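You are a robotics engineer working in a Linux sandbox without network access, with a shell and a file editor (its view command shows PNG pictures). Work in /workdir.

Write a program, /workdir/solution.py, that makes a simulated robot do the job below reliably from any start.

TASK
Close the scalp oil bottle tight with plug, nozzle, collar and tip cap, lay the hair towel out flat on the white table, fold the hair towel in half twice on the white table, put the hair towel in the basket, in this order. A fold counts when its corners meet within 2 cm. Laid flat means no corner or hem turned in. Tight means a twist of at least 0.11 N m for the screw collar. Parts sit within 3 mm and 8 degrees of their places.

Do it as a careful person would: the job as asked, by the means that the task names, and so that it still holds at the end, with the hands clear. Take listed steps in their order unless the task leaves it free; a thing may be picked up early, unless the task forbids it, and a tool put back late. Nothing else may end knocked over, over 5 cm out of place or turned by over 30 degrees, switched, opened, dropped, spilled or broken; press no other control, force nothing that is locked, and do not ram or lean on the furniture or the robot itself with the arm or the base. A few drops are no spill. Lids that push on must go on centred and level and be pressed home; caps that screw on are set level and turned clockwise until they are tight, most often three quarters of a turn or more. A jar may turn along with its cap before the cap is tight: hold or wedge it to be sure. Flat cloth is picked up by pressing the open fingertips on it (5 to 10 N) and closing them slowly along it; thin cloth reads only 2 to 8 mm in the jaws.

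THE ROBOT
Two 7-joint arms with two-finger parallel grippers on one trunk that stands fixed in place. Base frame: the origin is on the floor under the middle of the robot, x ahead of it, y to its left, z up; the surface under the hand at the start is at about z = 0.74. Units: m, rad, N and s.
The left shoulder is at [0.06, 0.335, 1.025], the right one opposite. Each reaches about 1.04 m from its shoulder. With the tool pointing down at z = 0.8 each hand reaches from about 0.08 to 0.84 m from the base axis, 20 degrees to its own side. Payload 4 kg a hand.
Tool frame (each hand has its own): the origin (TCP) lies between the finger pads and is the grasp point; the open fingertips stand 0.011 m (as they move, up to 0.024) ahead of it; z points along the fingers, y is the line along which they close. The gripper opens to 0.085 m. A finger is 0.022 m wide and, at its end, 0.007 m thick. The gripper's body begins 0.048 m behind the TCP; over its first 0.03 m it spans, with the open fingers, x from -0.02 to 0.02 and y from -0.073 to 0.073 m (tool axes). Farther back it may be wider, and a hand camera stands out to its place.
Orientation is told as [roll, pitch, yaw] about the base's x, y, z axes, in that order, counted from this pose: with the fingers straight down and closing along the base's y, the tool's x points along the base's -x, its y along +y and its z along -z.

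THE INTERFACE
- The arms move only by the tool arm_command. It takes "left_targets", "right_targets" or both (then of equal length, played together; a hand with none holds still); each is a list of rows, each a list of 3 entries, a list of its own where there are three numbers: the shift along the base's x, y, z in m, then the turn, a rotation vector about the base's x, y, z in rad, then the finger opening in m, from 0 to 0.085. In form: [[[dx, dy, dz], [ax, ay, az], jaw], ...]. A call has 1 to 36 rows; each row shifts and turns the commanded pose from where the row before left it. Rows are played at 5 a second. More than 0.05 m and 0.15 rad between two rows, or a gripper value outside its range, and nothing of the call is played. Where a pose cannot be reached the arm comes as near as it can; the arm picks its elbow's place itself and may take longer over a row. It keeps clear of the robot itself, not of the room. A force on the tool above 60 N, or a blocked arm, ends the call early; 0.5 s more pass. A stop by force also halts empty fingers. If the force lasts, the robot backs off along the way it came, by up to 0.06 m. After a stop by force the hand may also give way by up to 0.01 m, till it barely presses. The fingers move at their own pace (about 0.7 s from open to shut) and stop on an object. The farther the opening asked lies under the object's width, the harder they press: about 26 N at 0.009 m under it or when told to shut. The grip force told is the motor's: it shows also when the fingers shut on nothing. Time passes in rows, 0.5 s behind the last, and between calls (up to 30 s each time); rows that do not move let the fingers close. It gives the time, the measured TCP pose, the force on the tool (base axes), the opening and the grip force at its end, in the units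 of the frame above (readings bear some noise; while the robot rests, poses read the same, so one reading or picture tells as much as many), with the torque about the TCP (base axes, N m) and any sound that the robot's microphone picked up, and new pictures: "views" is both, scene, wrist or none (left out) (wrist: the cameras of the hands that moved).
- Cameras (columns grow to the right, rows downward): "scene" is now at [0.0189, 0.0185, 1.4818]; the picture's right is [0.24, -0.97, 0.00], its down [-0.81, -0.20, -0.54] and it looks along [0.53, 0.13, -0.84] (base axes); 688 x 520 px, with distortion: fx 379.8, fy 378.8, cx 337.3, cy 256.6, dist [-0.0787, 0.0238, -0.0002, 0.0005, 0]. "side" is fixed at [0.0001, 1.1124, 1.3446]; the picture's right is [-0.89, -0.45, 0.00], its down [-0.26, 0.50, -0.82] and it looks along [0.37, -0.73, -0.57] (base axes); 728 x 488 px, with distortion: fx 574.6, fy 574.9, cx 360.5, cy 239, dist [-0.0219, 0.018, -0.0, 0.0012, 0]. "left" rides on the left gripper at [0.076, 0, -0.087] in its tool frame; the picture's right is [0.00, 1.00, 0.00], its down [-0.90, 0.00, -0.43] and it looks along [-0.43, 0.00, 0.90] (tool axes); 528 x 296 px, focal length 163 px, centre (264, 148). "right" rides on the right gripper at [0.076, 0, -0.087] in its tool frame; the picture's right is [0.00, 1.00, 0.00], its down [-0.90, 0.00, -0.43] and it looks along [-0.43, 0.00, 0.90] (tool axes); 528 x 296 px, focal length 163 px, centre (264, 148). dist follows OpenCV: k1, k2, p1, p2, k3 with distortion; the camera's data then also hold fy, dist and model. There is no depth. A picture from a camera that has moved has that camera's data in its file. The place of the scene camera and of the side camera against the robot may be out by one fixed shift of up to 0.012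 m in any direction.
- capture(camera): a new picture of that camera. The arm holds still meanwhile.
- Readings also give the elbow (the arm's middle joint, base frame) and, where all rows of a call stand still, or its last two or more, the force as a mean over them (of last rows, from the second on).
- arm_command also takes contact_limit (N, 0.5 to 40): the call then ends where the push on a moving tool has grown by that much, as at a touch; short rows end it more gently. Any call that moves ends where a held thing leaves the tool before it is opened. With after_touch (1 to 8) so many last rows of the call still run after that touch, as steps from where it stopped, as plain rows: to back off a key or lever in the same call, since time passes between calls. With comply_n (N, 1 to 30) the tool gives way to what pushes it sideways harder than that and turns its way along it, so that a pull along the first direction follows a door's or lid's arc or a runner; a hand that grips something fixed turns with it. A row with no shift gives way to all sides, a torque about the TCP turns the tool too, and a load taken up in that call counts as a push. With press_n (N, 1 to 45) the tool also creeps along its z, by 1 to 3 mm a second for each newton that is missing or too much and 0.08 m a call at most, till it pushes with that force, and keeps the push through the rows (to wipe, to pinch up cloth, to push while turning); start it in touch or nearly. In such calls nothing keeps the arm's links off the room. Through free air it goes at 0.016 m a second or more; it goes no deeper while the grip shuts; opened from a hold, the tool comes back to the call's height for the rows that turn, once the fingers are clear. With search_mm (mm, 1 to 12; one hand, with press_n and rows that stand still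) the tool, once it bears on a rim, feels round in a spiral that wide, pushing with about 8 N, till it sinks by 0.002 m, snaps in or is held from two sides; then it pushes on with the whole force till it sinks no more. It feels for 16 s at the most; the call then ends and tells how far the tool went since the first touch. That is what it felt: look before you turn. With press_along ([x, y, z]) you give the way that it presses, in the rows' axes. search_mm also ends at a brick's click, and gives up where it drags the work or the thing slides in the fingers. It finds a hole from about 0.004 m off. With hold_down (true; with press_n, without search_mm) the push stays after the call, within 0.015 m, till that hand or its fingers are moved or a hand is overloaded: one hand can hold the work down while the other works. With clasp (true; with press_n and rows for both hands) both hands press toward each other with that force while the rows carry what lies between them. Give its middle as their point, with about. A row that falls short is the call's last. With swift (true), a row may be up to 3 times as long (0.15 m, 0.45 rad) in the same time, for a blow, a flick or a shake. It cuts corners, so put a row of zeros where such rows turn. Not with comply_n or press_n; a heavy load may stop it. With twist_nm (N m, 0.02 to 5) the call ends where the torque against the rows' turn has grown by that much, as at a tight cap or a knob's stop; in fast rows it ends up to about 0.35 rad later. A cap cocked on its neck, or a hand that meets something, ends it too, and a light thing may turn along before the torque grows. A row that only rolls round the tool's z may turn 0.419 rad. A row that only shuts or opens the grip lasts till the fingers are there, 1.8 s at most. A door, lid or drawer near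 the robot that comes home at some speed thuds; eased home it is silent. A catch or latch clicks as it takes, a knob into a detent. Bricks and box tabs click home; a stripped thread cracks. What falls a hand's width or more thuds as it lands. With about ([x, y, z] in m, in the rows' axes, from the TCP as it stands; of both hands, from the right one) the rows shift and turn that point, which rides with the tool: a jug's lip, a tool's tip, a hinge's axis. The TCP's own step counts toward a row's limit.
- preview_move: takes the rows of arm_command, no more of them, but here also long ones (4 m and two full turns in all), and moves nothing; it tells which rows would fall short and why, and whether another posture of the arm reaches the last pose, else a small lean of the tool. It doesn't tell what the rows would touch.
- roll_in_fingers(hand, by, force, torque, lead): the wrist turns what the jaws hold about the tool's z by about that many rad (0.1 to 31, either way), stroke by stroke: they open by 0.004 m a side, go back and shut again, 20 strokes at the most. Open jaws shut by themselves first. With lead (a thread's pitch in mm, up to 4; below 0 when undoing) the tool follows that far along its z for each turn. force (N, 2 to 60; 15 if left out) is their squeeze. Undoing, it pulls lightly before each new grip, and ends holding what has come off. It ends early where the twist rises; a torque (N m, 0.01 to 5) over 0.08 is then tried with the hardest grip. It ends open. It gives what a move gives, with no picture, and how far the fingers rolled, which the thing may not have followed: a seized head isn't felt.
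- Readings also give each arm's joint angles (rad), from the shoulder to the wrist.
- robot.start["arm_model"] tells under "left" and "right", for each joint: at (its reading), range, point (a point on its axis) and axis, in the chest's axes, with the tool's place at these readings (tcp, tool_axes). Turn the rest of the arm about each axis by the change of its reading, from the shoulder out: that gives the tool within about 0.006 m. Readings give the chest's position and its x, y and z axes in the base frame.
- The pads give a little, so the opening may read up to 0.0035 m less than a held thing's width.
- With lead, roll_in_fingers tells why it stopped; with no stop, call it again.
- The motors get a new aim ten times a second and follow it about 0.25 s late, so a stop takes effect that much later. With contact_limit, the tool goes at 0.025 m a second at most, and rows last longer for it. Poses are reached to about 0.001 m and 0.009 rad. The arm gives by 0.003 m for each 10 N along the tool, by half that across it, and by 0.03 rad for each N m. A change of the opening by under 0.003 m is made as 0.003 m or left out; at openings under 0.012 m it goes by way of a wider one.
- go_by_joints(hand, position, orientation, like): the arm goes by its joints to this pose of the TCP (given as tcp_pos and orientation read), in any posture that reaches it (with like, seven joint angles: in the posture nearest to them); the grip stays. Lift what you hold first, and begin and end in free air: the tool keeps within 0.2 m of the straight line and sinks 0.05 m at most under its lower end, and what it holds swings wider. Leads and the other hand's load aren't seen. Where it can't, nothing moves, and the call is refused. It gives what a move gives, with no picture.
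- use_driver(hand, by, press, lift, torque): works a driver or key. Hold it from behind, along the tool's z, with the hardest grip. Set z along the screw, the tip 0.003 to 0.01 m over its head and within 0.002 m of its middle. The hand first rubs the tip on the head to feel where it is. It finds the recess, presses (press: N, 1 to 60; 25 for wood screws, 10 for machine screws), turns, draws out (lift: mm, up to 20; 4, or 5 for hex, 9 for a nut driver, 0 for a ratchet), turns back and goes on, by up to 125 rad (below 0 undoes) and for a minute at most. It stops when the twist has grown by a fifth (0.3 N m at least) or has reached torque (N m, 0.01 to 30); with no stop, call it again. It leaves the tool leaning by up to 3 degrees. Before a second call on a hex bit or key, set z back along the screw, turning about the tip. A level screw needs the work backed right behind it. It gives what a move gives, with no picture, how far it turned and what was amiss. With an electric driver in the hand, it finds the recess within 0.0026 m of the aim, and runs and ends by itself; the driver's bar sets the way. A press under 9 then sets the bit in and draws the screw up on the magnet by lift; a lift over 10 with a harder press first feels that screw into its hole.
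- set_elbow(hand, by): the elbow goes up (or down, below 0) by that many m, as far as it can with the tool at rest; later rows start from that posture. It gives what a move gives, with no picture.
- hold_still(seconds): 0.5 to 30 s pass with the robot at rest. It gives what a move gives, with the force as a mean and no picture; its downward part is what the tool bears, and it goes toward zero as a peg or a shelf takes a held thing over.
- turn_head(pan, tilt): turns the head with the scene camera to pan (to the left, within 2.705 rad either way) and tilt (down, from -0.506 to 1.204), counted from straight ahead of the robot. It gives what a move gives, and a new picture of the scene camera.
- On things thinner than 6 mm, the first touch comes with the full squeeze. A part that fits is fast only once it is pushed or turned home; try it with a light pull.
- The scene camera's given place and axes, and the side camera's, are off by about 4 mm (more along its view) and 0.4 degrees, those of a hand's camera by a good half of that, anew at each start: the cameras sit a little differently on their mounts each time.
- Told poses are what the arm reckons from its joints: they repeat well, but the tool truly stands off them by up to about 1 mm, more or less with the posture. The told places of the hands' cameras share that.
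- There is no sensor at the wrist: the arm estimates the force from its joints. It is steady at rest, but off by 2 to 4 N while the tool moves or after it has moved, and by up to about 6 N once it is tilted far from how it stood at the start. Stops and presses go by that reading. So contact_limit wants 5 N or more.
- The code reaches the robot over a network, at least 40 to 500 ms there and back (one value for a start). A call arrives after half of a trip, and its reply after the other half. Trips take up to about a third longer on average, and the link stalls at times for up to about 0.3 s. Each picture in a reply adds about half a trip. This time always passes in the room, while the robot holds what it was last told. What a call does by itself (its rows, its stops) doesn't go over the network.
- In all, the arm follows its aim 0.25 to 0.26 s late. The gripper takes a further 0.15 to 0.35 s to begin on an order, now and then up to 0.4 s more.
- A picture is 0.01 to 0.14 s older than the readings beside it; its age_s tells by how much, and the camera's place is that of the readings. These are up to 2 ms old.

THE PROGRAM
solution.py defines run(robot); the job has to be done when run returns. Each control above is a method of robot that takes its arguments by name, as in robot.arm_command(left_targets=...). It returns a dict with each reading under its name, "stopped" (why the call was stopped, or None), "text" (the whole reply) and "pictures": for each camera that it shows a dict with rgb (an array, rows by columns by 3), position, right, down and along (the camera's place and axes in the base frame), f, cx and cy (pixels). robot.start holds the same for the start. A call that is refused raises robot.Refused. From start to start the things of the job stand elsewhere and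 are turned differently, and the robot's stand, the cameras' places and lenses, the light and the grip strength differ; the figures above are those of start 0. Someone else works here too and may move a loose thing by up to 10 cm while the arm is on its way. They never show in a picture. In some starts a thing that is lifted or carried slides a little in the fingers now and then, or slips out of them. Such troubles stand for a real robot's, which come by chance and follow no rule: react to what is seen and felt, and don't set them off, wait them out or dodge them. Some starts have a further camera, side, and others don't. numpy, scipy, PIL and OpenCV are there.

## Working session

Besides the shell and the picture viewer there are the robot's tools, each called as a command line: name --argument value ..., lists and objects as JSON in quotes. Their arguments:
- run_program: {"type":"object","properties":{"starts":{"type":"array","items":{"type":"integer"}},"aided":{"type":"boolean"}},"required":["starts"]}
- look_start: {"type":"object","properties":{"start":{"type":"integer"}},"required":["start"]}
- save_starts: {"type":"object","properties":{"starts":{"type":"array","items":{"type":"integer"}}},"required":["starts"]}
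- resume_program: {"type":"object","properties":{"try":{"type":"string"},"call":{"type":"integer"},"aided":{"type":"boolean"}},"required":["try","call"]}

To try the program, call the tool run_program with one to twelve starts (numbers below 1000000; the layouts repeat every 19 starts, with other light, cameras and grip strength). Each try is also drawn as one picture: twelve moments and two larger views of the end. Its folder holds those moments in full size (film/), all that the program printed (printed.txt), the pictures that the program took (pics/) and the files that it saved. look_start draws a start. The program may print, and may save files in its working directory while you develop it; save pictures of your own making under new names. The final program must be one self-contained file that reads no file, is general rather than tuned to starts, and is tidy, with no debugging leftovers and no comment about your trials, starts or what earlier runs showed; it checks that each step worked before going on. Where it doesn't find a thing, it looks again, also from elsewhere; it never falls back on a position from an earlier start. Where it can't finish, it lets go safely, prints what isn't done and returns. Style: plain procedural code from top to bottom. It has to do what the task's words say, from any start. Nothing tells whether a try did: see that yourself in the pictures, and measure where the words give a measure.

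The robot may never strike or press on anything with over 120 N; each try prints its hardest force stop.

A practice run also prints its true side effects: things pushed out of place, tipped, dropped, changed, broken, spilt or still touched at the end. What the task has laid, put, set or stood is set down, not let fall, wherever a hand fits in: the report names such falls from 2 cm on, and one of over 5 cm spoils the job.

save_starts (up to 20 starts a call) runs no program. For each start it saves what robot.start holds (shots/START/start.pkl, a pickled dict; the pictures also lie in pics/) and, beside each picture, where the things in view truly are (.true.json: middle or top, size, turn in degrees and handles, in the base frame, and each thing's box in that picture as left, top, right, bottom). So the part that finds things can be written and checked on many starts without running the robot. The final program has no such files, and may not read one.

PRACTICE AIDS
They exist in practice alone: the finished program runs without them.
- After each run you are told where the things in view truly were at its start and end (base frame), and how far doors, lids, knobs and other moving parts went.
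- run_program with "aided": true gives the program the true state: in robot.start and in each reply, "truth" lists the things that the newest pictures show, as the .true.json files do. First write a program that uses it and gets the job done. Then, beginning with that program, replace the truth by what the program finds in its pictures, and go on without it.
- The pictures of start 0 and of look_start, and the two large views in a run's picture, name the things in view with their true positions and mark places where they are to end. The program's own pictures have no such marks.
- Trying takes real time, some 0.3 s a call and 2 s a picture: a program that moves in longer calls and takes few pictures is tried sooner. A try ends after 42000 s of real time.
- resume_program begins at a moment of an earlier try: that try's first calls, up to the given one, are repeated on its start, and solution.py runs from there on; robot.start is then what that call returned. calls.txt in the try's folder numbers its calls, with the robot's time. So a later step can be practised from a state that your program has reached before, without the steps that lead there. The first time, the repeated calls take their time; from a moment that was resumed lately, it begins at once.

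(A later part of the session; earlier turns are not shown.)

```bash
cd /workdir; ls; ls dev tools; wc -l dev/*; cat dev/s1.py
```

```text
__pycache__
dev
pics
runs
shots
solution.py
start0
tools
v
dev:
b0.py
b1.py
b2.py
b3.py
b4.py
base.py
base_029.py
cal.py
cl.py
dbg.py
e1.py
e2.py
e3.py
e4.py
e5.py
e5lib.py
e6.py
e7.py
e7lib.py
e8.py
find.py
ids.py
r1.py
r2.py
r3.py
s1.py
s2.py
s3.py
see.py
towel.py
towel_029.py
towel_old.py

tools:
folds.py
layouts.json
looks.py
mk.sh
mock.py
mont.py
ortho.py
pic.py
summ.py
t1.py
t10.py
t11.py
t12.py
t13.py
t14.py
t15.py
t16.py
t17.py
t18.py
t19.py
t2.py
t20.py
t21.py
t3.py
t4.py
t5.py
t6.py
t7.py
t8.py
t9.py
     7 dev/b0.py
    44 dev/b1.py
    45 dev/b2.py
   117 dev/b3.py
    11 dev/b4.py
   195 dev/base.py
   171 dev/base_029.py
    30 dev/cal.py
    51 dev/cl.py
    39 dev/dbg.py
    21 dev/e1.py
    33 dev/e2.py
    12 dev/e3.py
    31 dev/e4.py
    64 dev/e5.py
    24 dev/e5lib.py
    48 dev/e6.py
    27 dev/e7.py
    32 dev/e7lib.py
    34 dev/e8.py
    42 dev/find.py
     5 dev/ids.py
    36 dev/r1.py
    22 dev/r2.py
    18 dev/r3.py
   206 dev/s1.py
   256 dev/s2.py
   200 dev/s3.py
    48 dev/see.py
   425 dev/towel.py
   390 dev/towel_029.py
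   278 dev/towel_old.py
  2962 total
"""Closes the scalp oil bottle, then lays the hair towel out flat, folds it twice and puts it in the basket.

Places are in the base frame, in m and rad. The left hand fits the bottle's parts while the right one holds the bottle.
The towel is taken up and trailed out until it lies flat; each fold is aimed at the corners that the hands' cameras see.
"""
import itertools

import cv2
import numpy as np
from scipy import ndimage, optimize
from scipy.spatial.transform import Rotation

HANDS = ("left", "right")
SHOULDER = {"left": np.array([0.06, 0.335, 1.025]), "right": np.array([0.06, -0.335, 1.025])}
DOWN = np.diag([-1.0, 1.0, -1.0])
OPEN = 0.085
LENS = np.array([0.076, 0.0, -0.087])
LENS_AXES = np.array([[0.0, 1.0, 0.0], [-0.903, 0.0, -0.43], [-0.43, 0.0, 0.903]])

TABLE, TRAY_FLOOR, CLEAR = 0.74, 0.744, 0.93
CELL = 0.002

# Tones are limits of lightness, redness and blueness. Step is how much yellower a dish is than the table.
TRAY = {"sides": (0.22, 0.13), "rim": 0.748, "step": 0.3, "tones": [(4.6, 6), (-0.05, 0.22), (-1, -0.2)]}
BASKET = {"sides": (0.31, 0.23), "rim": 0.785, "step": 0.05, "tones": [(4.8, 6), (-0.05, 0.1), (-0.25, 0.03)]}

# Width is what the fingers grip, tips is how high over the thing's foot they end, and seat is how high over the bottle's
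# foot a part's foot sits. Disc and ring are the height and radius of its coloured face and of its sharpest round edge.
RED, GREEN = [(3, 6), (0.5, 3), (-0.6, 0.3)], [(4, 6), (-2, -0.2), (-1.2, -0.2)]
BLACK, PALE = [(2, 4.55), (-0.2, 0.4), (-0.8, 0.3)], [(4.6, 6), (-0.15, 0.2), (-0.35, 0.2)]
AMBER = [(4.3, 6), (0.19, 0.5), (-1.2, -0.3)]
ROUND = {
    "bottle": dict(width=0.042, tips=0.04, seat=0.0, height=0.1, disc=(0.072, 0.021), ring=(0.1, 0.0105), tones=AMBER),
    "plug": dict(width=0.011, tips=0.011, seat=0.091, height=0.019, disc=(0.01, 0.01), ring=(0.01, 0.01), tones=RED),
    "nozzle": dict(width=0.017, tips=0.004, seat=0.102, height=0.038, disc=(0.005, 0.01), ring=(0.002, 0.011), tones=PALE),
    "collar": dict(width=0.03, tips=0.008, seat=0.0895, height=0.019, disc=(0.015, 0.015), ring=(0.019, 0.015), tones=BLACK),
    "cap": dict(width=0.014, tips=0.0075, seat=0.131, height=0.016, disc=(0.012, 0.007), ring=(0.016, 0.007), tones=GREEN),
    "closed bottle": dict(width=0.03, tips=0.094, seat=0.0, height=0.147, disc=(0.143, 0.007), ring=(0.1085, 0.015), tones=GREEN),
}
PARTS = ("plug", "nozzle", "collar", "cap")

# The towel's sides, and how far from a side hem the fingers pinch and how much of the cloth stays beyond them.
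LONG, SHORT = 0.454, 0.297
SLANT = np.arctan2(SHORT, LONG)
INSET, FLAP = 0.027, 0.035

now = {}
place = {}
jaws = {"left": OPEN, "right": OPEN}
stretch = {"left": 0.722, "right": 0.722}
mounts = {"left": np.zeros(3), "right": np.zeros(3)}


# Geometry

def rot(vector):
    return Rotation.from_rotvec(vector).as_matrix()


def unit(vector):
    return np.asarray(vector, float) / (np.linalg.norm(vector) + 1e-12)


def heading(vector):
    return float(np.arctan2(vector[1], vector[0]))


def toward(angle):
    return np.array([np.cos(angle), np.sin(angle)])


def across(vector):
    return np.array([-vector[1], vector[0]])


def spun(vector, angle):
    return rot([0, 0, angle])[:2, :2] @ vector


def nearest_turn(angle, wanted, period=2 * np.pi):
    return angle + period * np.round((wanted - angle) / period)


def least_gap(points, others):
    return np.linalg.norm(np.reshape(points, (-1, 1, 2)) - np.reshape(others, (-1, 2)), axis=2).min(initial=1.0)


def at_height(xy, z):
    return np.concatenate([xy, np.full((*xy.shape[:-1], 1), z)], -1)


def grid(middle, size, cell=CELL, turn=0.0):
    steps = np.arange(-size / 2, size / 2, cell)
    return middle + steps[:, None, None] * toward(turn) + steps[:, None] * across(toward(turn))


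# Pictures

def balanced(rgb):
    """A picture without its colour cast: the palest part of it, the table, comes out grey."""
    pale = rgb.min(2)
    white = np.median(rgb[pale >= np.percentile(pale, 85)], axis=0)
    return rgb * (200 / white)


def mount_error(picture):
    """How far a hand's camera sits off its told place, in its own axes, from the edges of the open finger pads."""
    tip, root, near, far, inner, middle, outer = 0.0098, -0.0246, 0.0098, -0.0095, 0.0423, 0.0454, 0.0506
    edges = np.array([[(near, inner, tip), (near, outer, tip)], [(near, middle, root), (near, outer, root)],
                      [(near, middle, tip), (near, middle, root)], [(near, outer, tip), (near, outer, root)],
                      [(far, inner, tip), (far, inner, root)], [(near, inner, tip), (far, inner, tip)]])
    edges = (np.concatenate([edges, edges * [1, -1, 1]]) - LENS) @ LENS_AXES.T
    points = edges[:, :1] + np.linspace(0.15, 0.85, 12)[:, None] * (edges[:, 1:] - edges[:, :1])
    light = np.sqrt(picture["rgb"].mean(2) + 4.0)
    slopes = [ndimage.gaussian_filter(light, 1.0, order=order) for order in ((0, 1), (1, 0))]

    def misfit(error):
        seen = points - error
        at = picture["f"] * seen[..., :2] / seen[..., 2:] + [picture["cx"] - 0.5, picture["cy"] - 0.5]
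        slope = np.stack([ndimage.map_coordinates(part, [at[..., 1], at[..., 0]], order=1).mean(1) for part in slopes], 1)
        along = at[:, -1] - at[:, 0]
        steep = np.abs(slope[:, 0] * along[:, 1] - slope[:, 1] * along[:, 0]) / np.linalg.norm(along, axis=1)
        return -np.sum(np.log(steep + 0.15))

    steps = np.arange(-0.006, 0.0061, 0.001)
    return refined(misfit, np.array(min(itertools.product(steps, steps, 1.5 * steps), key=misfit)))


def refined(misfit, first):
    simplex = first + 0.0006 * np.eye(len(first) + 1, len(first))
    return optimize.minimize(misfit, first, method="Nelder-Mead", options={"initial_simplex": simplex, "xatol": 2e-5}).x


def sample(picture, xy, z):
    """The colours that a hand's camera shows at places of one height; NaN where it doesn't show them."""
    seen = (at_height(xy, z) - picture["position"]) @ picture["axes"].T
    scale = picture["f"] / np.where(seen[..., 2] > 0.01, seen[..., 2], np.nan)
    at = np.nan_to_num([picture["cy"] + scale * seen[..., 1] - 0.5, picture["cx"] + scale * seen[..., 0] - 0.5], nan=-9)
    return np.stack([ndimage.map_coordinates(picture["rgb"][..., i], at, float, order=1, cval=np.nan) for i in range(3)], -1)


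def tones(rgb):
    """Lightness, redness and blueness, as logarithms."""
    red, green, blue = np.moveaxis(np.log(rgb + 12.0), -1, 0)
    return np.stack([green, red - green, blue - green], -1)


def within(tone, limits):
    low, high = np.transpose(limits)
    return ((low < tone) & (tone < high)).all(-1)


def front_edge(picture, behind):
    """The x of the table's front edge: a long step from dark to white before a place. Or None."""
    xy = grid(behind - [0.15, 0], 0.5)
    light = np.nan_to_num(sample(picture, xy, TABLE)[..., 1] / 200, nan=2)
    step = np.median((light[6:] - light[:-6]) * (np.abs(light[6:] - 1) < 0.4), axis=1)
    return xy[3:-3, 0, 0][step > 0.7 * step.max()].mean() if step.max() > 0.15 else None


def find_dish(picture, dish, middle, size):
    """The middle and heading of the tray or the basket: a rectangle that is yellower than what lies round it. Or None."""
    cell, best, found = 0.004, 0.42, None
    half = np.round(np.array(dish["sides"]) / 2 / cell).astype(int)
    for turn in np.radians(np.arange(-90, 90, 2)):
        xy = grid(middle, size, cell, turn)
        tone = tones(sample(picture, xy, dish["rim"]))
        floor = ndimage.uniform_filter(1.0 * within(tone, dish["tones"]), 2 * half - 6)
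        blue, sides = ndimage.gaussian_filter(tone[..., 2], 1.2), []
        for axis, way in itertools.product((0, 1), (1, -1)):
            step = np.nan_to_num(np.roll(blue, -2 * way, axis) - np.roll(blue, 2 * way, axis))
            side = ndimage.uniform_filter1d(np.tanh(step / dish["step"]), 2 * half[1 - axis] - 10, 1 - axis)
            sides.append(np.roll(side, -way * half[axis], axis).clip(0))
        score = floor * np.sqrt(np.mean(sides, 0) * np.sort(sides, 0)[1])
        if score.max() > best:
            best, found = score.max(), (xy[np.unravel_index(score.argmax(), score.shape)], turn)
    log("   dish", dish["sides"], found, round(best, 2))
    return found


def find_round(picture, thing, foot, middle, size):
    """The place of the bottle or a part: a disc of its size and colour with another colour round it. Or None."""
    z, radius = thing["disc"]
    xy = grid(middle, size, 0.001)
    before_fingers = dict(picture, rgb=picture["rgb"][:round(picture["cy"] + 0.08 * picture["f"])])
    own = 1.0 * within(tones(sample(before_fingers, xy, foot + z)), thing["tones"])
    apart = np.linalg.norm(grid(np.zeros(2), 0.07, 0.001), axis=2) - radius
    disc, round_it = apart < 0, (apart > 0.003) & (apart < 0.01)
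    score = cv2.filter2D(own, -1, disc / disc.sum() - round_it / round_it.sum())
    log("   round", thing["width"], round(score.max(), 2), xy[np.unravel_index(score.argmax(), score.shape)].round(4))
    return xy[np.unravel_index(score.argmax(), score.shape)] if score.max() > 0.4 else None


def round_middle(picture, thing, foot, near):
    """The middle of a round thing seen from straight above, and the share of its edges that run round it."""
    z, radius = thing["ring"]
    rings = np.arange(0.45 * radius, radius + 0.003, 0.0005)[:, None, None] * toward(np.arange(48) * np.pi / 24).T

    def edges(xy):
        return np.nan_to_num(np.diff(tones(sample(picture, xy + rings, foot + z)), axis=0)) * [0.5, 1, 1]

    def blur(xy):
        return -np.sum(edges(xy).mean(axis=1) ** 2)

    best = refined(blur, min(grid(near, 0.012, 0.0015).reshape(-1, 2), key=blur))
    return best, -blur(best) / (np.sum((edges(best) ** 2).mean(axis=1)) + 1e-9)
```

```bash
cd /workdir; cat dev/s2.py
```

```text
# Moving the hands

def note(reply):
    """Keeps a reply's readings, and puts the hands' cameras where they truly sit."""
    now.update(reply)
    now["pictures"] = {hand: dict(picture) for hand, picture in (reply.get("pictures") or {}).items() if hand in HANDS}
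    for hand, picture in now["pictures"].items():
        picture["rgb"] = balanced(picture["rgb"])
        picture["axes"] = np.array([picture["right"], picture["down"], picture["along"]])
        picture["position"] = picture["position"] + mounts[hand] @ picture["axes"]
    watch(reply)
    return now


def tcp(hand):
    return np.array(now[hand + "_tcp_pos"], float)


def width(hand):
    return now[hand + "_width"]


def holds(hand):
    return not jaws[hand] and width(hand) > 0.0015


def tool_axes(pose):
    """A pose is x, y, z, the yaw of the upright tool, and its lean about the base's x and y."""
    return rot([pose[4], pose[5], 0]) @ rot([0, 0, pose[3]]) @ DOWN


def easy_yaw(hand, xy):
    """The yaw at which the last joint stands in the middle of its range."""
    return heading(np.asarray(xy[:2]) - SHOULDER[hand][:2]) - np.pi


def pose_of(hand):
    axes = Rotation.from_euler("xyz", now[hand + "_orientation"]).as_matrix() @ DOWN
    lean = np.cross([0, 0, -1], axes[:, 2])
    lean = unit(lean) * np.arctan2(np.linalg.norm(lean), -axes[2, 2])
    wound = now[hand + "_joint angles"][6] * (-1 if hand == "left" else 1)
    yaw = nearest_turn(heading(-(rot(-lean) @ axes)[:, 0]), easy_yaw(hand, tcp(hand)) + wound)
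    return np.array([*tcp(hand), yaw, lean[0], lean[1]])


def reachable(hand, pose):
    upper, fore, wrist = 0.421, 0.314, 0.31
    fingers = tool_axes(pose)[:, 2]
    line = pose[:3] - wrist * fingers - SHOULDER[hand]
    span = np.linalg.norm(line)
    if not 0.252 < span < stretch[hand]:
        return False
    line /= span
    along = (upper ** 2 - fore ** 2 + span ** 2) / (2 * span)
    elbow = along * line + np.sqrt(upper ** 2 - along ** 2) * unit(np.array([0, 0, 1]) - line[2] * line)
    return (span * line - elbow) @ fingers / fore > np.cos(1.8)


def upright(xy, z, yaw):
    return np.array([xy[0], xy[1], z, yaw, 0, 0])


def shifted(pose, dx=0.0, dy=0.0, dz=0.0):
    return pose + np.array([dx, dy, dz, 0, 0, 0])


def pose_at(hand, point, yaw=None):
    """The pose at a point, leaning from or to the shoulder no more than the reach asks for."""
    out = toward(easy_yaw(hand, point) + np.pi)
    yaw = easy_yaw(hand, point) if yaw is None else yaw
    way = 1 if np.linalg.norm(np.add(point, [0, 0, 0.31]) - SHOULDER[hand]) > 0.26 else -1
    for angle in way * np.arange(0, 1.6, 0.02):
        pose = np.array([*point, yaw, angle * out[1], -angle * out[0]])
        if reachable(hand, pose):
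            break
    return pose


def level_pose(hand, point, yaw):
    """The pose at a point with both fingertips at one height: it leans only about the line along which they close."""
    out = easy_yaw(hand, point) + np.pi
    way = nearest_turn(yaw, out, np.pi)
    for lean in sorted(np.arange(-0.3, 0.62, 0.02), key=abs):
        twist = np.sign(out - way) * np.clip(2 * lean, 0, min(abs(out - way), 0.25))
        x, y = toward(way + twist)
        pose = np.array([*point, yaw + twist, lean * y, -lean * x])
        if reachable(hand, pose):
            return pose
    return pose_at(hand, point, yaw)


def raised(hand):
    here = pose_of(hand)
    return pose_at(hand, (*here[:2], max(here[2], CLEAR)), here[3])


def aside(hand):
    return pose_at(hand, (0.46, place["towel"][1] + (0.36 if hand == "left" else -0.36), 1.02))


def row(first, second, jaw):
    turn = Rotation.from_matrix(tool_axes(second) @ tool_axes(first).T).as_rotvec()
    return [(second - first)[:3].tolist(), turn.tolist(), float(jaw)]


def still(jaw, count=1):
    return [[[0, 0, 0], [0, 0, 0], float(jaw)] for _ in range(count)]


def play(robot, rows, views="none", **options):
    count = len(next(iter(rows.values())))
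    for first in range(0, count, 36):
        part = {hand + "_targets": own[first:first + 36] for hand, own in rows.items()}
        note(robot.arm_command(**part, views=views, **options))
        jaws.update({hand: own[first:first + 36][-1][2] for hand, own in rows.items()})
        if now["stopped"]:
            break
    return now


def travel(robot, paths, step=0.045, jaw=None, **options):
    """Takes each hand through its list of poses; the hands pass their n-th poses together."""
    at = {hand: pose_of(hand) for hand in paths}
    rows = {hand: [] for hand in paths}
    for leg in zip(*paths.values()):
        goals = dict(zip(paths, leg))
        need = max(max(np.linalg.norm(goals[hand][:3] - at[hand][:3]) / step,
                       np.linalg.norm(goals[hand][3:] - at[hand][3:]) / 0.135) for hand in paths)
        for hand in paths:
            poses = np.linspace(at[hand], goals[hand], max(1, int(np.ceil(need))) + 1)
            rows[hand] += [row(a, b, jaws[hand] if jaw is None else jaw) for a, b in zip(poses, poses[1:])]
        at = goals
    play(robot, rows, **options)
    shortfall(at, options)
    return now


def move(robot, hand, *poses, **options):
    return travel(robot, {hand: poses}, **options)


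def twisted(hand):
    return abs(now[hand + "_joint angles"][2]) > 1.2 or now[hand + "_joint angles"][1] < -0.2


def straighten(robot, hand, pose):
    """Takes a free hand to a pose by the joints, with the elbow over the line from shoulder to wrist."""
    way, easy = -1 if hand == "left" else 1, easy_yaw(hand, pose)
    like = [way * (easy + np.pi), 0.4, 0.0, 1.4, 0.0, 1.35, way * (pose[3] - easy)]
    orientation = Rotation.from_matrix(tool_axes(pose) @ DOWN).as_euler("xyz")
    try:
        note(robot.go_by_joints(hand=hand, position=pose[:3].tolist(), orientation=orientation.tolist(), like=like))
        show("straightened", hand)
    except robot.Refused as refusal:
        print("The", hand, "arm keeps its posture:", refusal)


def swing_elbow(robot, hand, by):
    try:
        note(robot.set_elbow(hand=hand, by=by))
        log("elbow", now[hand + "_elbow"])
    except robot.Refused as refusal:
        print("The", hand, "elbow stays where it is:", refusal)


def look(robot, poses):
    """Lifts the free hands, takes them to poses and gives their cameras' pictures."""
    travel(robot, {hand: [raised(hand), pose] for hand, pose in poses.items()}, jaw=OPEN, views="wrist")
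    astray = [hand for hand in HANDS[::-1] if hand in poses and (twisted(hand) or np.linalg.norm(tcp(hand) - poses[hand][:3]) > 0.05)]
    for hand in astray:
        straighten(robot, hand, poses[hand])
    if astray:
        play(robot, {hand: still(OPEN) for hand in poses}, views="wrist")
    return now["pictures"]


# Finding things

def survey(robot):
    """Finds the towel, the table's edge, the tray and the basket from high above, and picks the places to work at."""
    for hand, picture in note(robot.start)["pictures"].items():
        mounts[hand] = mount_error(picture)
    for x, y in ((0.5, 0.28), (0.58, 0.4), (0.42, 0.18)):
        poses = {"left": pose_at("left", (x, y, 1.16), -np.pi), "right": pose_at("right", (x, y - 0.48, 1.14), -np.pi)}
        for hand in filter(twisted, HANDS):
            straighten(robot, hand, poses[hand])
        pictures = look(robot, poses)
        heap = towel_outline(pictures["left"], np.array([x, y - 0.1]), TABLE + 0.02)
        if heap is None:
            continue
        edge = front_edge(pictures["left"], heap.mean(0))
        tray = find_dish(pictures["left"], TRAY, heap.mean(0) + [0, 0.3], 0.8)
        basket = find_dish(pictures["right"], BASKET, heap.mean(0) - [0, 0.3], 0.8)
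        if edge and tray and basket:
            place.update(heap=heap, edge=edge, tray=tray, basket=basket, towel=np.array([edge + 0.25, basket[0][1] + 0.327]))
            return True
    return False


def foot_at(xy):
    middle, turn = place["tray"]
    return TRAY_FLOOR if (np.abs(spun(xy - middle, -turn)) < np.array(TRAY["sides"]) / 2).all() else TABLE


def search(robot, names):
    """Looks over the tray and, where that isn't enough, round it. Notes where the things stand, or None."""
    place.update(dict.fromkeys(names))
    for offset in ((0, 0), (-0.07, -0.14), (0.08, -0.1), (-0.03, 0.12)):
        middle = place["tray"][0] + offset
        picture = look(robot, {"left": pose_at("left", (middle[0] - 0.04, middle[1], 0.96), -np.pi)})["left"]
        for name in names:
            if place[name] is None:
                place[name] = find_round(picture, ROUND[name], TRAY_FLOOR, middle, 0.3)
        if all(place[name] is not None for name in names):
            return True
    return False


def look_down(robot, xy, z, yaw):
    """The left camera's picture from 0.15 m straight above a point."""
    here, pose = pose_of("left"), upright(xy + LENS[0] * toward(yaw), z + 0.15 + LENS[2], yaw)
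    far = np.linalg.norm(here[:2] - pose[:2]) > 0.02 or abs(here[3] - yaw) > 0.1
    over = [upright(here, max(here[2], CLEAR), here[3]), upright(pose, CLEAR, yaw)] if far else []
    return move(robot, "left", *over, pose, jaw=0.05, views="wrist")["pictures"]["left"]


def clear_yaw(name):
    """The yaw at which the left hand keeps clear of the bottle and the other parts while it looks at a thing and grips it."""
    others = [place[other] for other in PARTS if other != name and place[other] is not None]

    def room(yaw):
        ahead, side = toward(yaw), across(toward(yaw))
        hand = [along * ahead + way * half * side for along, half in ((LENS[0], 0.06), (0, 0.06), (-LENS[0], 0.04)) for way in (-1, 0, 1)]
        fingers = [way * (ROUND[name]["width"] / 2 + 0.013) * side for way in (-1, 1)]
        return min(least_gap(place[name] + hand, place["bottle"]) - 0.04, least_gap(place[name] + fingers, others) - 0.025, 0.025)

    return max(place["yaw"] + np.arange(0, 4.5, 0.2), key=room) if name in PARTS else place["yaw"]


def locate(robot, name):
    """Measures an upright thing from straight above, following it if it has moved. Gives the hand's yaw, or None."""
    thing = ROUND[name]
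    for _ in range(5):
        if place[name] is None and not search(robot, [name]):
            break
        guess, foot, yaw = place[name], foot_at(place[name]), clear_yaw(name)
        picture = look_down(robot, guess, foot + thing["ring"][0], yaw)
        place[name] = find_round(picture, thing, foot, guess, 0.2)
        if place[name] is not None and np.linalg.norm(place[name] - guess) < 0.006:
            place[name], share = round_middle(picture, thing, foot, place[name])
            measured(name, place[name], share)
            if share > 0.3:
                return yaw
    return None
```

```bash
cd /workdir; cat dev/s3.py
```

```text
# The bottle

def tips_ahead(opening):
    """How far the fingertips stand ahead of the TCP at an opening."""
    return float(np.interp(opening, [0, 0.015, 0.03, 0.05, 0.06, OPEN], [0.024, 0.0238, 0.023, 0.0205, 0.019, 0.011]))


def grip_height(name):
    """The height of the TCP over the foot of a held thing."""
    return ROUND[name]["tips"] + tips_ahead(ROUND[name]["width"])


def has(hand, name):
    return holds(hand) and abs(width(hand) - ROUND[name]["width"]) < 0.0045


def release(robot, name):
    play(robot, {"left": still(ROUND[name]["width"] + 0.016)})
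    move(robot, "left", raised("left"), step=0.03)


def pick(robot, name):
    """Grips a thing from above with the left hand and lifts it just clear of the tray's rim."""
    for _ in range(3):
        yaw = locate(robot, name)
        if yaw is None:
            break
        xy, z = place[name], foot_at(place[name]) + grip_height(name)
        move(robot, "left", upright(xy, tcp("left")[2], yaw), upright(xy, z + 0.008, yaw), step=0.025, jaw=ROUND[name]["width"] + 0.018)
        if not now["stopped"]:
            move(robot, "left", upright(xy, z, yaw))
            play(robot, {"left": still(0)})
            show("gripped " + name, "left")
        if has("left", name):
            move(robot, "left", upright(xy, TRAY_FLOOR + grip_height(name) + 0.013, yaw), step=0.004)
            if has("left", name):
                return True
        release(robot, name)
    return False


def set_down(robot, name, xy):
    """Lowers the held thing till it stands, and lets it go."""
    z, yaw = foot_at(xy) + grip_height(name), pose_of("left")[3]
    move(robot, "left", upright(xy, z + 0.004, yaw), step=0.01)
    move(robot, "left", upright(xy, z - 0.002, yaw), step=0.003, contact_limit=6)
    release(robot, name)
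    place[name] = xy


def carry_bottle(robot, name, goal):
    """Carries the bottle low over the table to a place, round the parts and the towel."""
    others = [place[part] for part in PARTS if place[part] is not None] + list(place["heap"][::10])
    for _ in range(3):
        if not pick(robot, name):
            break
        start = place[name]

        def merit(via):
            way = np.vstack([np.linspace(start, via, 20), np.linspace(via, goal, 20)])
            return min(least_gap(way, others), 0.055) - 0.05 * (np.linalg.norm(via - start) + np.linalg.norm(goal - via))

        via = max(grid((start + goal) / 2, 0.2, 0.02).reshape(-1, 2), key=merit)
        z, yaw = pose_of("left")[2:4]
        move(robot, "left", upright(via, z, yaw), upright(goal, z, yaw), step=0.02)
        if has("left", name) and not now["stopped"]:
            set_down(robot, name, goal)
            return True
        set_down(robot, name, tcp("left")[:2])
    return False


def holding_poses():
    """The right hand's pose round the bottle, nearly level, and the pose from which it gets there."""
    way, lean = toward(place["yaw"]), np.radians(85)
    hold = np.array([*(place["bottle"] - 0.006 * way), TABLE + 0.048, place["yaw"] + np.pi, lean * way[1], -lean * way[0]])
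    return hold, shifted(hold, *(-0.09 * way))


def hold_bottle(robot):
    """Grips the bottle's body from the side with the right hand."""
    for _ in range(3):
        if locate(robot, "bottle") is None:
            break
        back = holding_poses()[1]
        move(robot, "right", shifted(back, dz=0.12), back, jaw=OPEN)
        seen = place["bottle"]
        if locate(robot, "bottle") is not None and np.linalg.norm(place["bottle"] - seen) < 0.01:
            move(robot, "right", holding_poses()[0], step=0.02)
            play(robot, {"right": still(0)})
            show("holding", "right")
            if has("right", "bottle"):
                return True
            play(robot, {"right": still(OPEN)})
        move(robot, "right", back, shifted(back, dz=0.12))
    return False


def top_is(robot, name):
    """Whether the held bottle shows this part on top; notes where its axis stands."""
    thing = ROUND[name]
    foot, (z, radius) = TABLE + thing["seat"], thing["disc"]
    picture = look_down(robot, place["bottle"], foot + thing["ring"][0], place["yaw"])
    middle, share = round_middle(picture, thing, foot, place["bottle"])
    coloured = within(tones(sample(picture, middle + 0.8 * radius * toward(np.arange(24) * np.pi / 12).T, foot + z)), thing["tones"]).mean()
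    measured("top " + name, middle, share, coloured)
    if share > 0.3:
        place["bottle"] = middle
    return share > 0.3 and coloured > 0.4


def set_on_bottle(robot, name):
    """Lowers the held part onto the bottle, and feels for its seat where it doesn't sink in by itself."""
    lead_in = {"plug": 0.0075, "nozzle": 0.003, "collar": 0.0095, "cap": 0.0075}[name]
    home, neck, yaw = TABLE + ROUND[name]["seat"] + grip_height(name), place["bottle"] + V["miss"].get(name, 0), place["yaw"]
    over = home + (0.06 if name == "collar" else 0.018)
    move(robot, "left", raised("left"), upright(neck, max(CLEAR, over), yaw), upright(neck, over + 0.005, yaw), step=0.035)
    if not has("left", name):
        return False
    move(robot, "left", upright(neck, over, yaw))
    move(robot, "left", upright(neck, home - 0.002, yaw), step=0.004, contact_limit=6)
    show("touch %.1f" % (1000 * (tcp("left")[2] - home)), "left")
    play(robot, {"left": still(0, 3)}, press_n=9)
    show("light %.1f" % (1000 * (tcp("left")[2] - home)), "left")
    if tcp("left")[2] > home + lead_in:
        play(robot, {"left": still(0, 4)}, press_n=12, search_mm=4)
        show("search %.1f" % (1000 * (tcp("left")[2] - home)), "left")
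    return has("left", name) and tcp("left")[2] < home + lead_in


def press_home(robot, name):
    """Presses the held plug or cap till it snaps, if need be with the shut fingertips on its top."""
    snapped = "snap" in play(robot, {"left": still(0, 8)}, press_n=26)["text"]
    show("pressed %.1f" % (1000 * (tcp("left")[2] - TABLE - ROUND[name]["seat"] - grip_height(name))), "left")
    release(robot, name)
    if snapped and not V["thumb"]:
        return True
    top = upright(place["bottle"], TABLE + ROUND[name]["seat"] + ROUND[name]["height"] + tips_ahead(0), place["yaw"])
    play(robot, {"left": still(0)})
    move(robot, "left", shifted(top, dz=0.012), step=0.02)
    move(robot, "left", top, step=0.004, contact_limit=6)
    snapped = "snap" in play(robot, {"left": still(0, 10)}, press_n=45)["text"]
    gap = tcp("left")[2] - top[2]
    show("thumb %.1f" % (1000 * gap), "left")
    move(robot, "left", raised("left"), step=0.02)
    return snapped or gap < 0.0015


def screw_tight(robot, name):
    """Turns the collar clockwise till it stands the twist asked for."""
    for _ in range(4):
        tight = "rose to the torque" in note(robot.roll_in_fingers(hand="left", by=14.0, force=15, torque=0.2, lead=3))["text"]
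        show("rolled %.1f" % (1000 * (tcp("left")[2] - TABLE - ROUND[name]["seat"] - grip_height(name))), "left")
        if tight:
            break
    release(robot, name)
    return tight


def fit(robot, name):
    """Takes a part from where it stands, puts it on the held bottle and makes it fast."""
    for _ in range(3):
        if not pick(robot, name):
            break
        if set_on_bottle(robot, name):
            fast = {"plug": press_home, "collar": screw_tight, "cap": press_home}.get(name)
            if fast is None:
                release(robot, name)
            if (fast is None or fast(robot, name)) and top_is(robot, name):
                place[name] = None
                return True
            break
        if holds("left"):
            move(robot, "left", raised("left"), upright(place[name], CLEAR, clear_yaw(name)), step=0.035)
            set_down(robot, name, place[name])
        else:
            place[name] = None
        top_is(robot, ("bottle", *PARTS)[PARTS.index(name)])
    return False


def close_bottle(robot):
    """Closes the bottle where both hands reach it, between the towel and the tray, and stands it back in its place."""
    if not search(robot, ("bottle", *PARTS)):
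        print("The bottle or one of its parts is not to be seen.")
        return False
    home = place["bottle"]
    spot = np.array([place["edge"] + 0.07, place["towel"][1] + 0.203])
    place["yaw"] = heading(spot - SHOULDER["right"][:2]) - 2 * np.pi
    if not (carry_bottle(robot, "bottle", spot) and hold_bottle(robot)):
        return False
    top_is(robot, "bottle")
    closed = all(fit(robot, name) for name in PARTS)
    back = holding_poses()[1]
    play(robot, {"right": still(OPEN)})
    move(robot, "right", back, shifted(back, dz=0.12), aside("right"))
    place["closed bottle"] = place["bottle"]
    return closed and carry_bottle(robot, "closed bottle", home)
```

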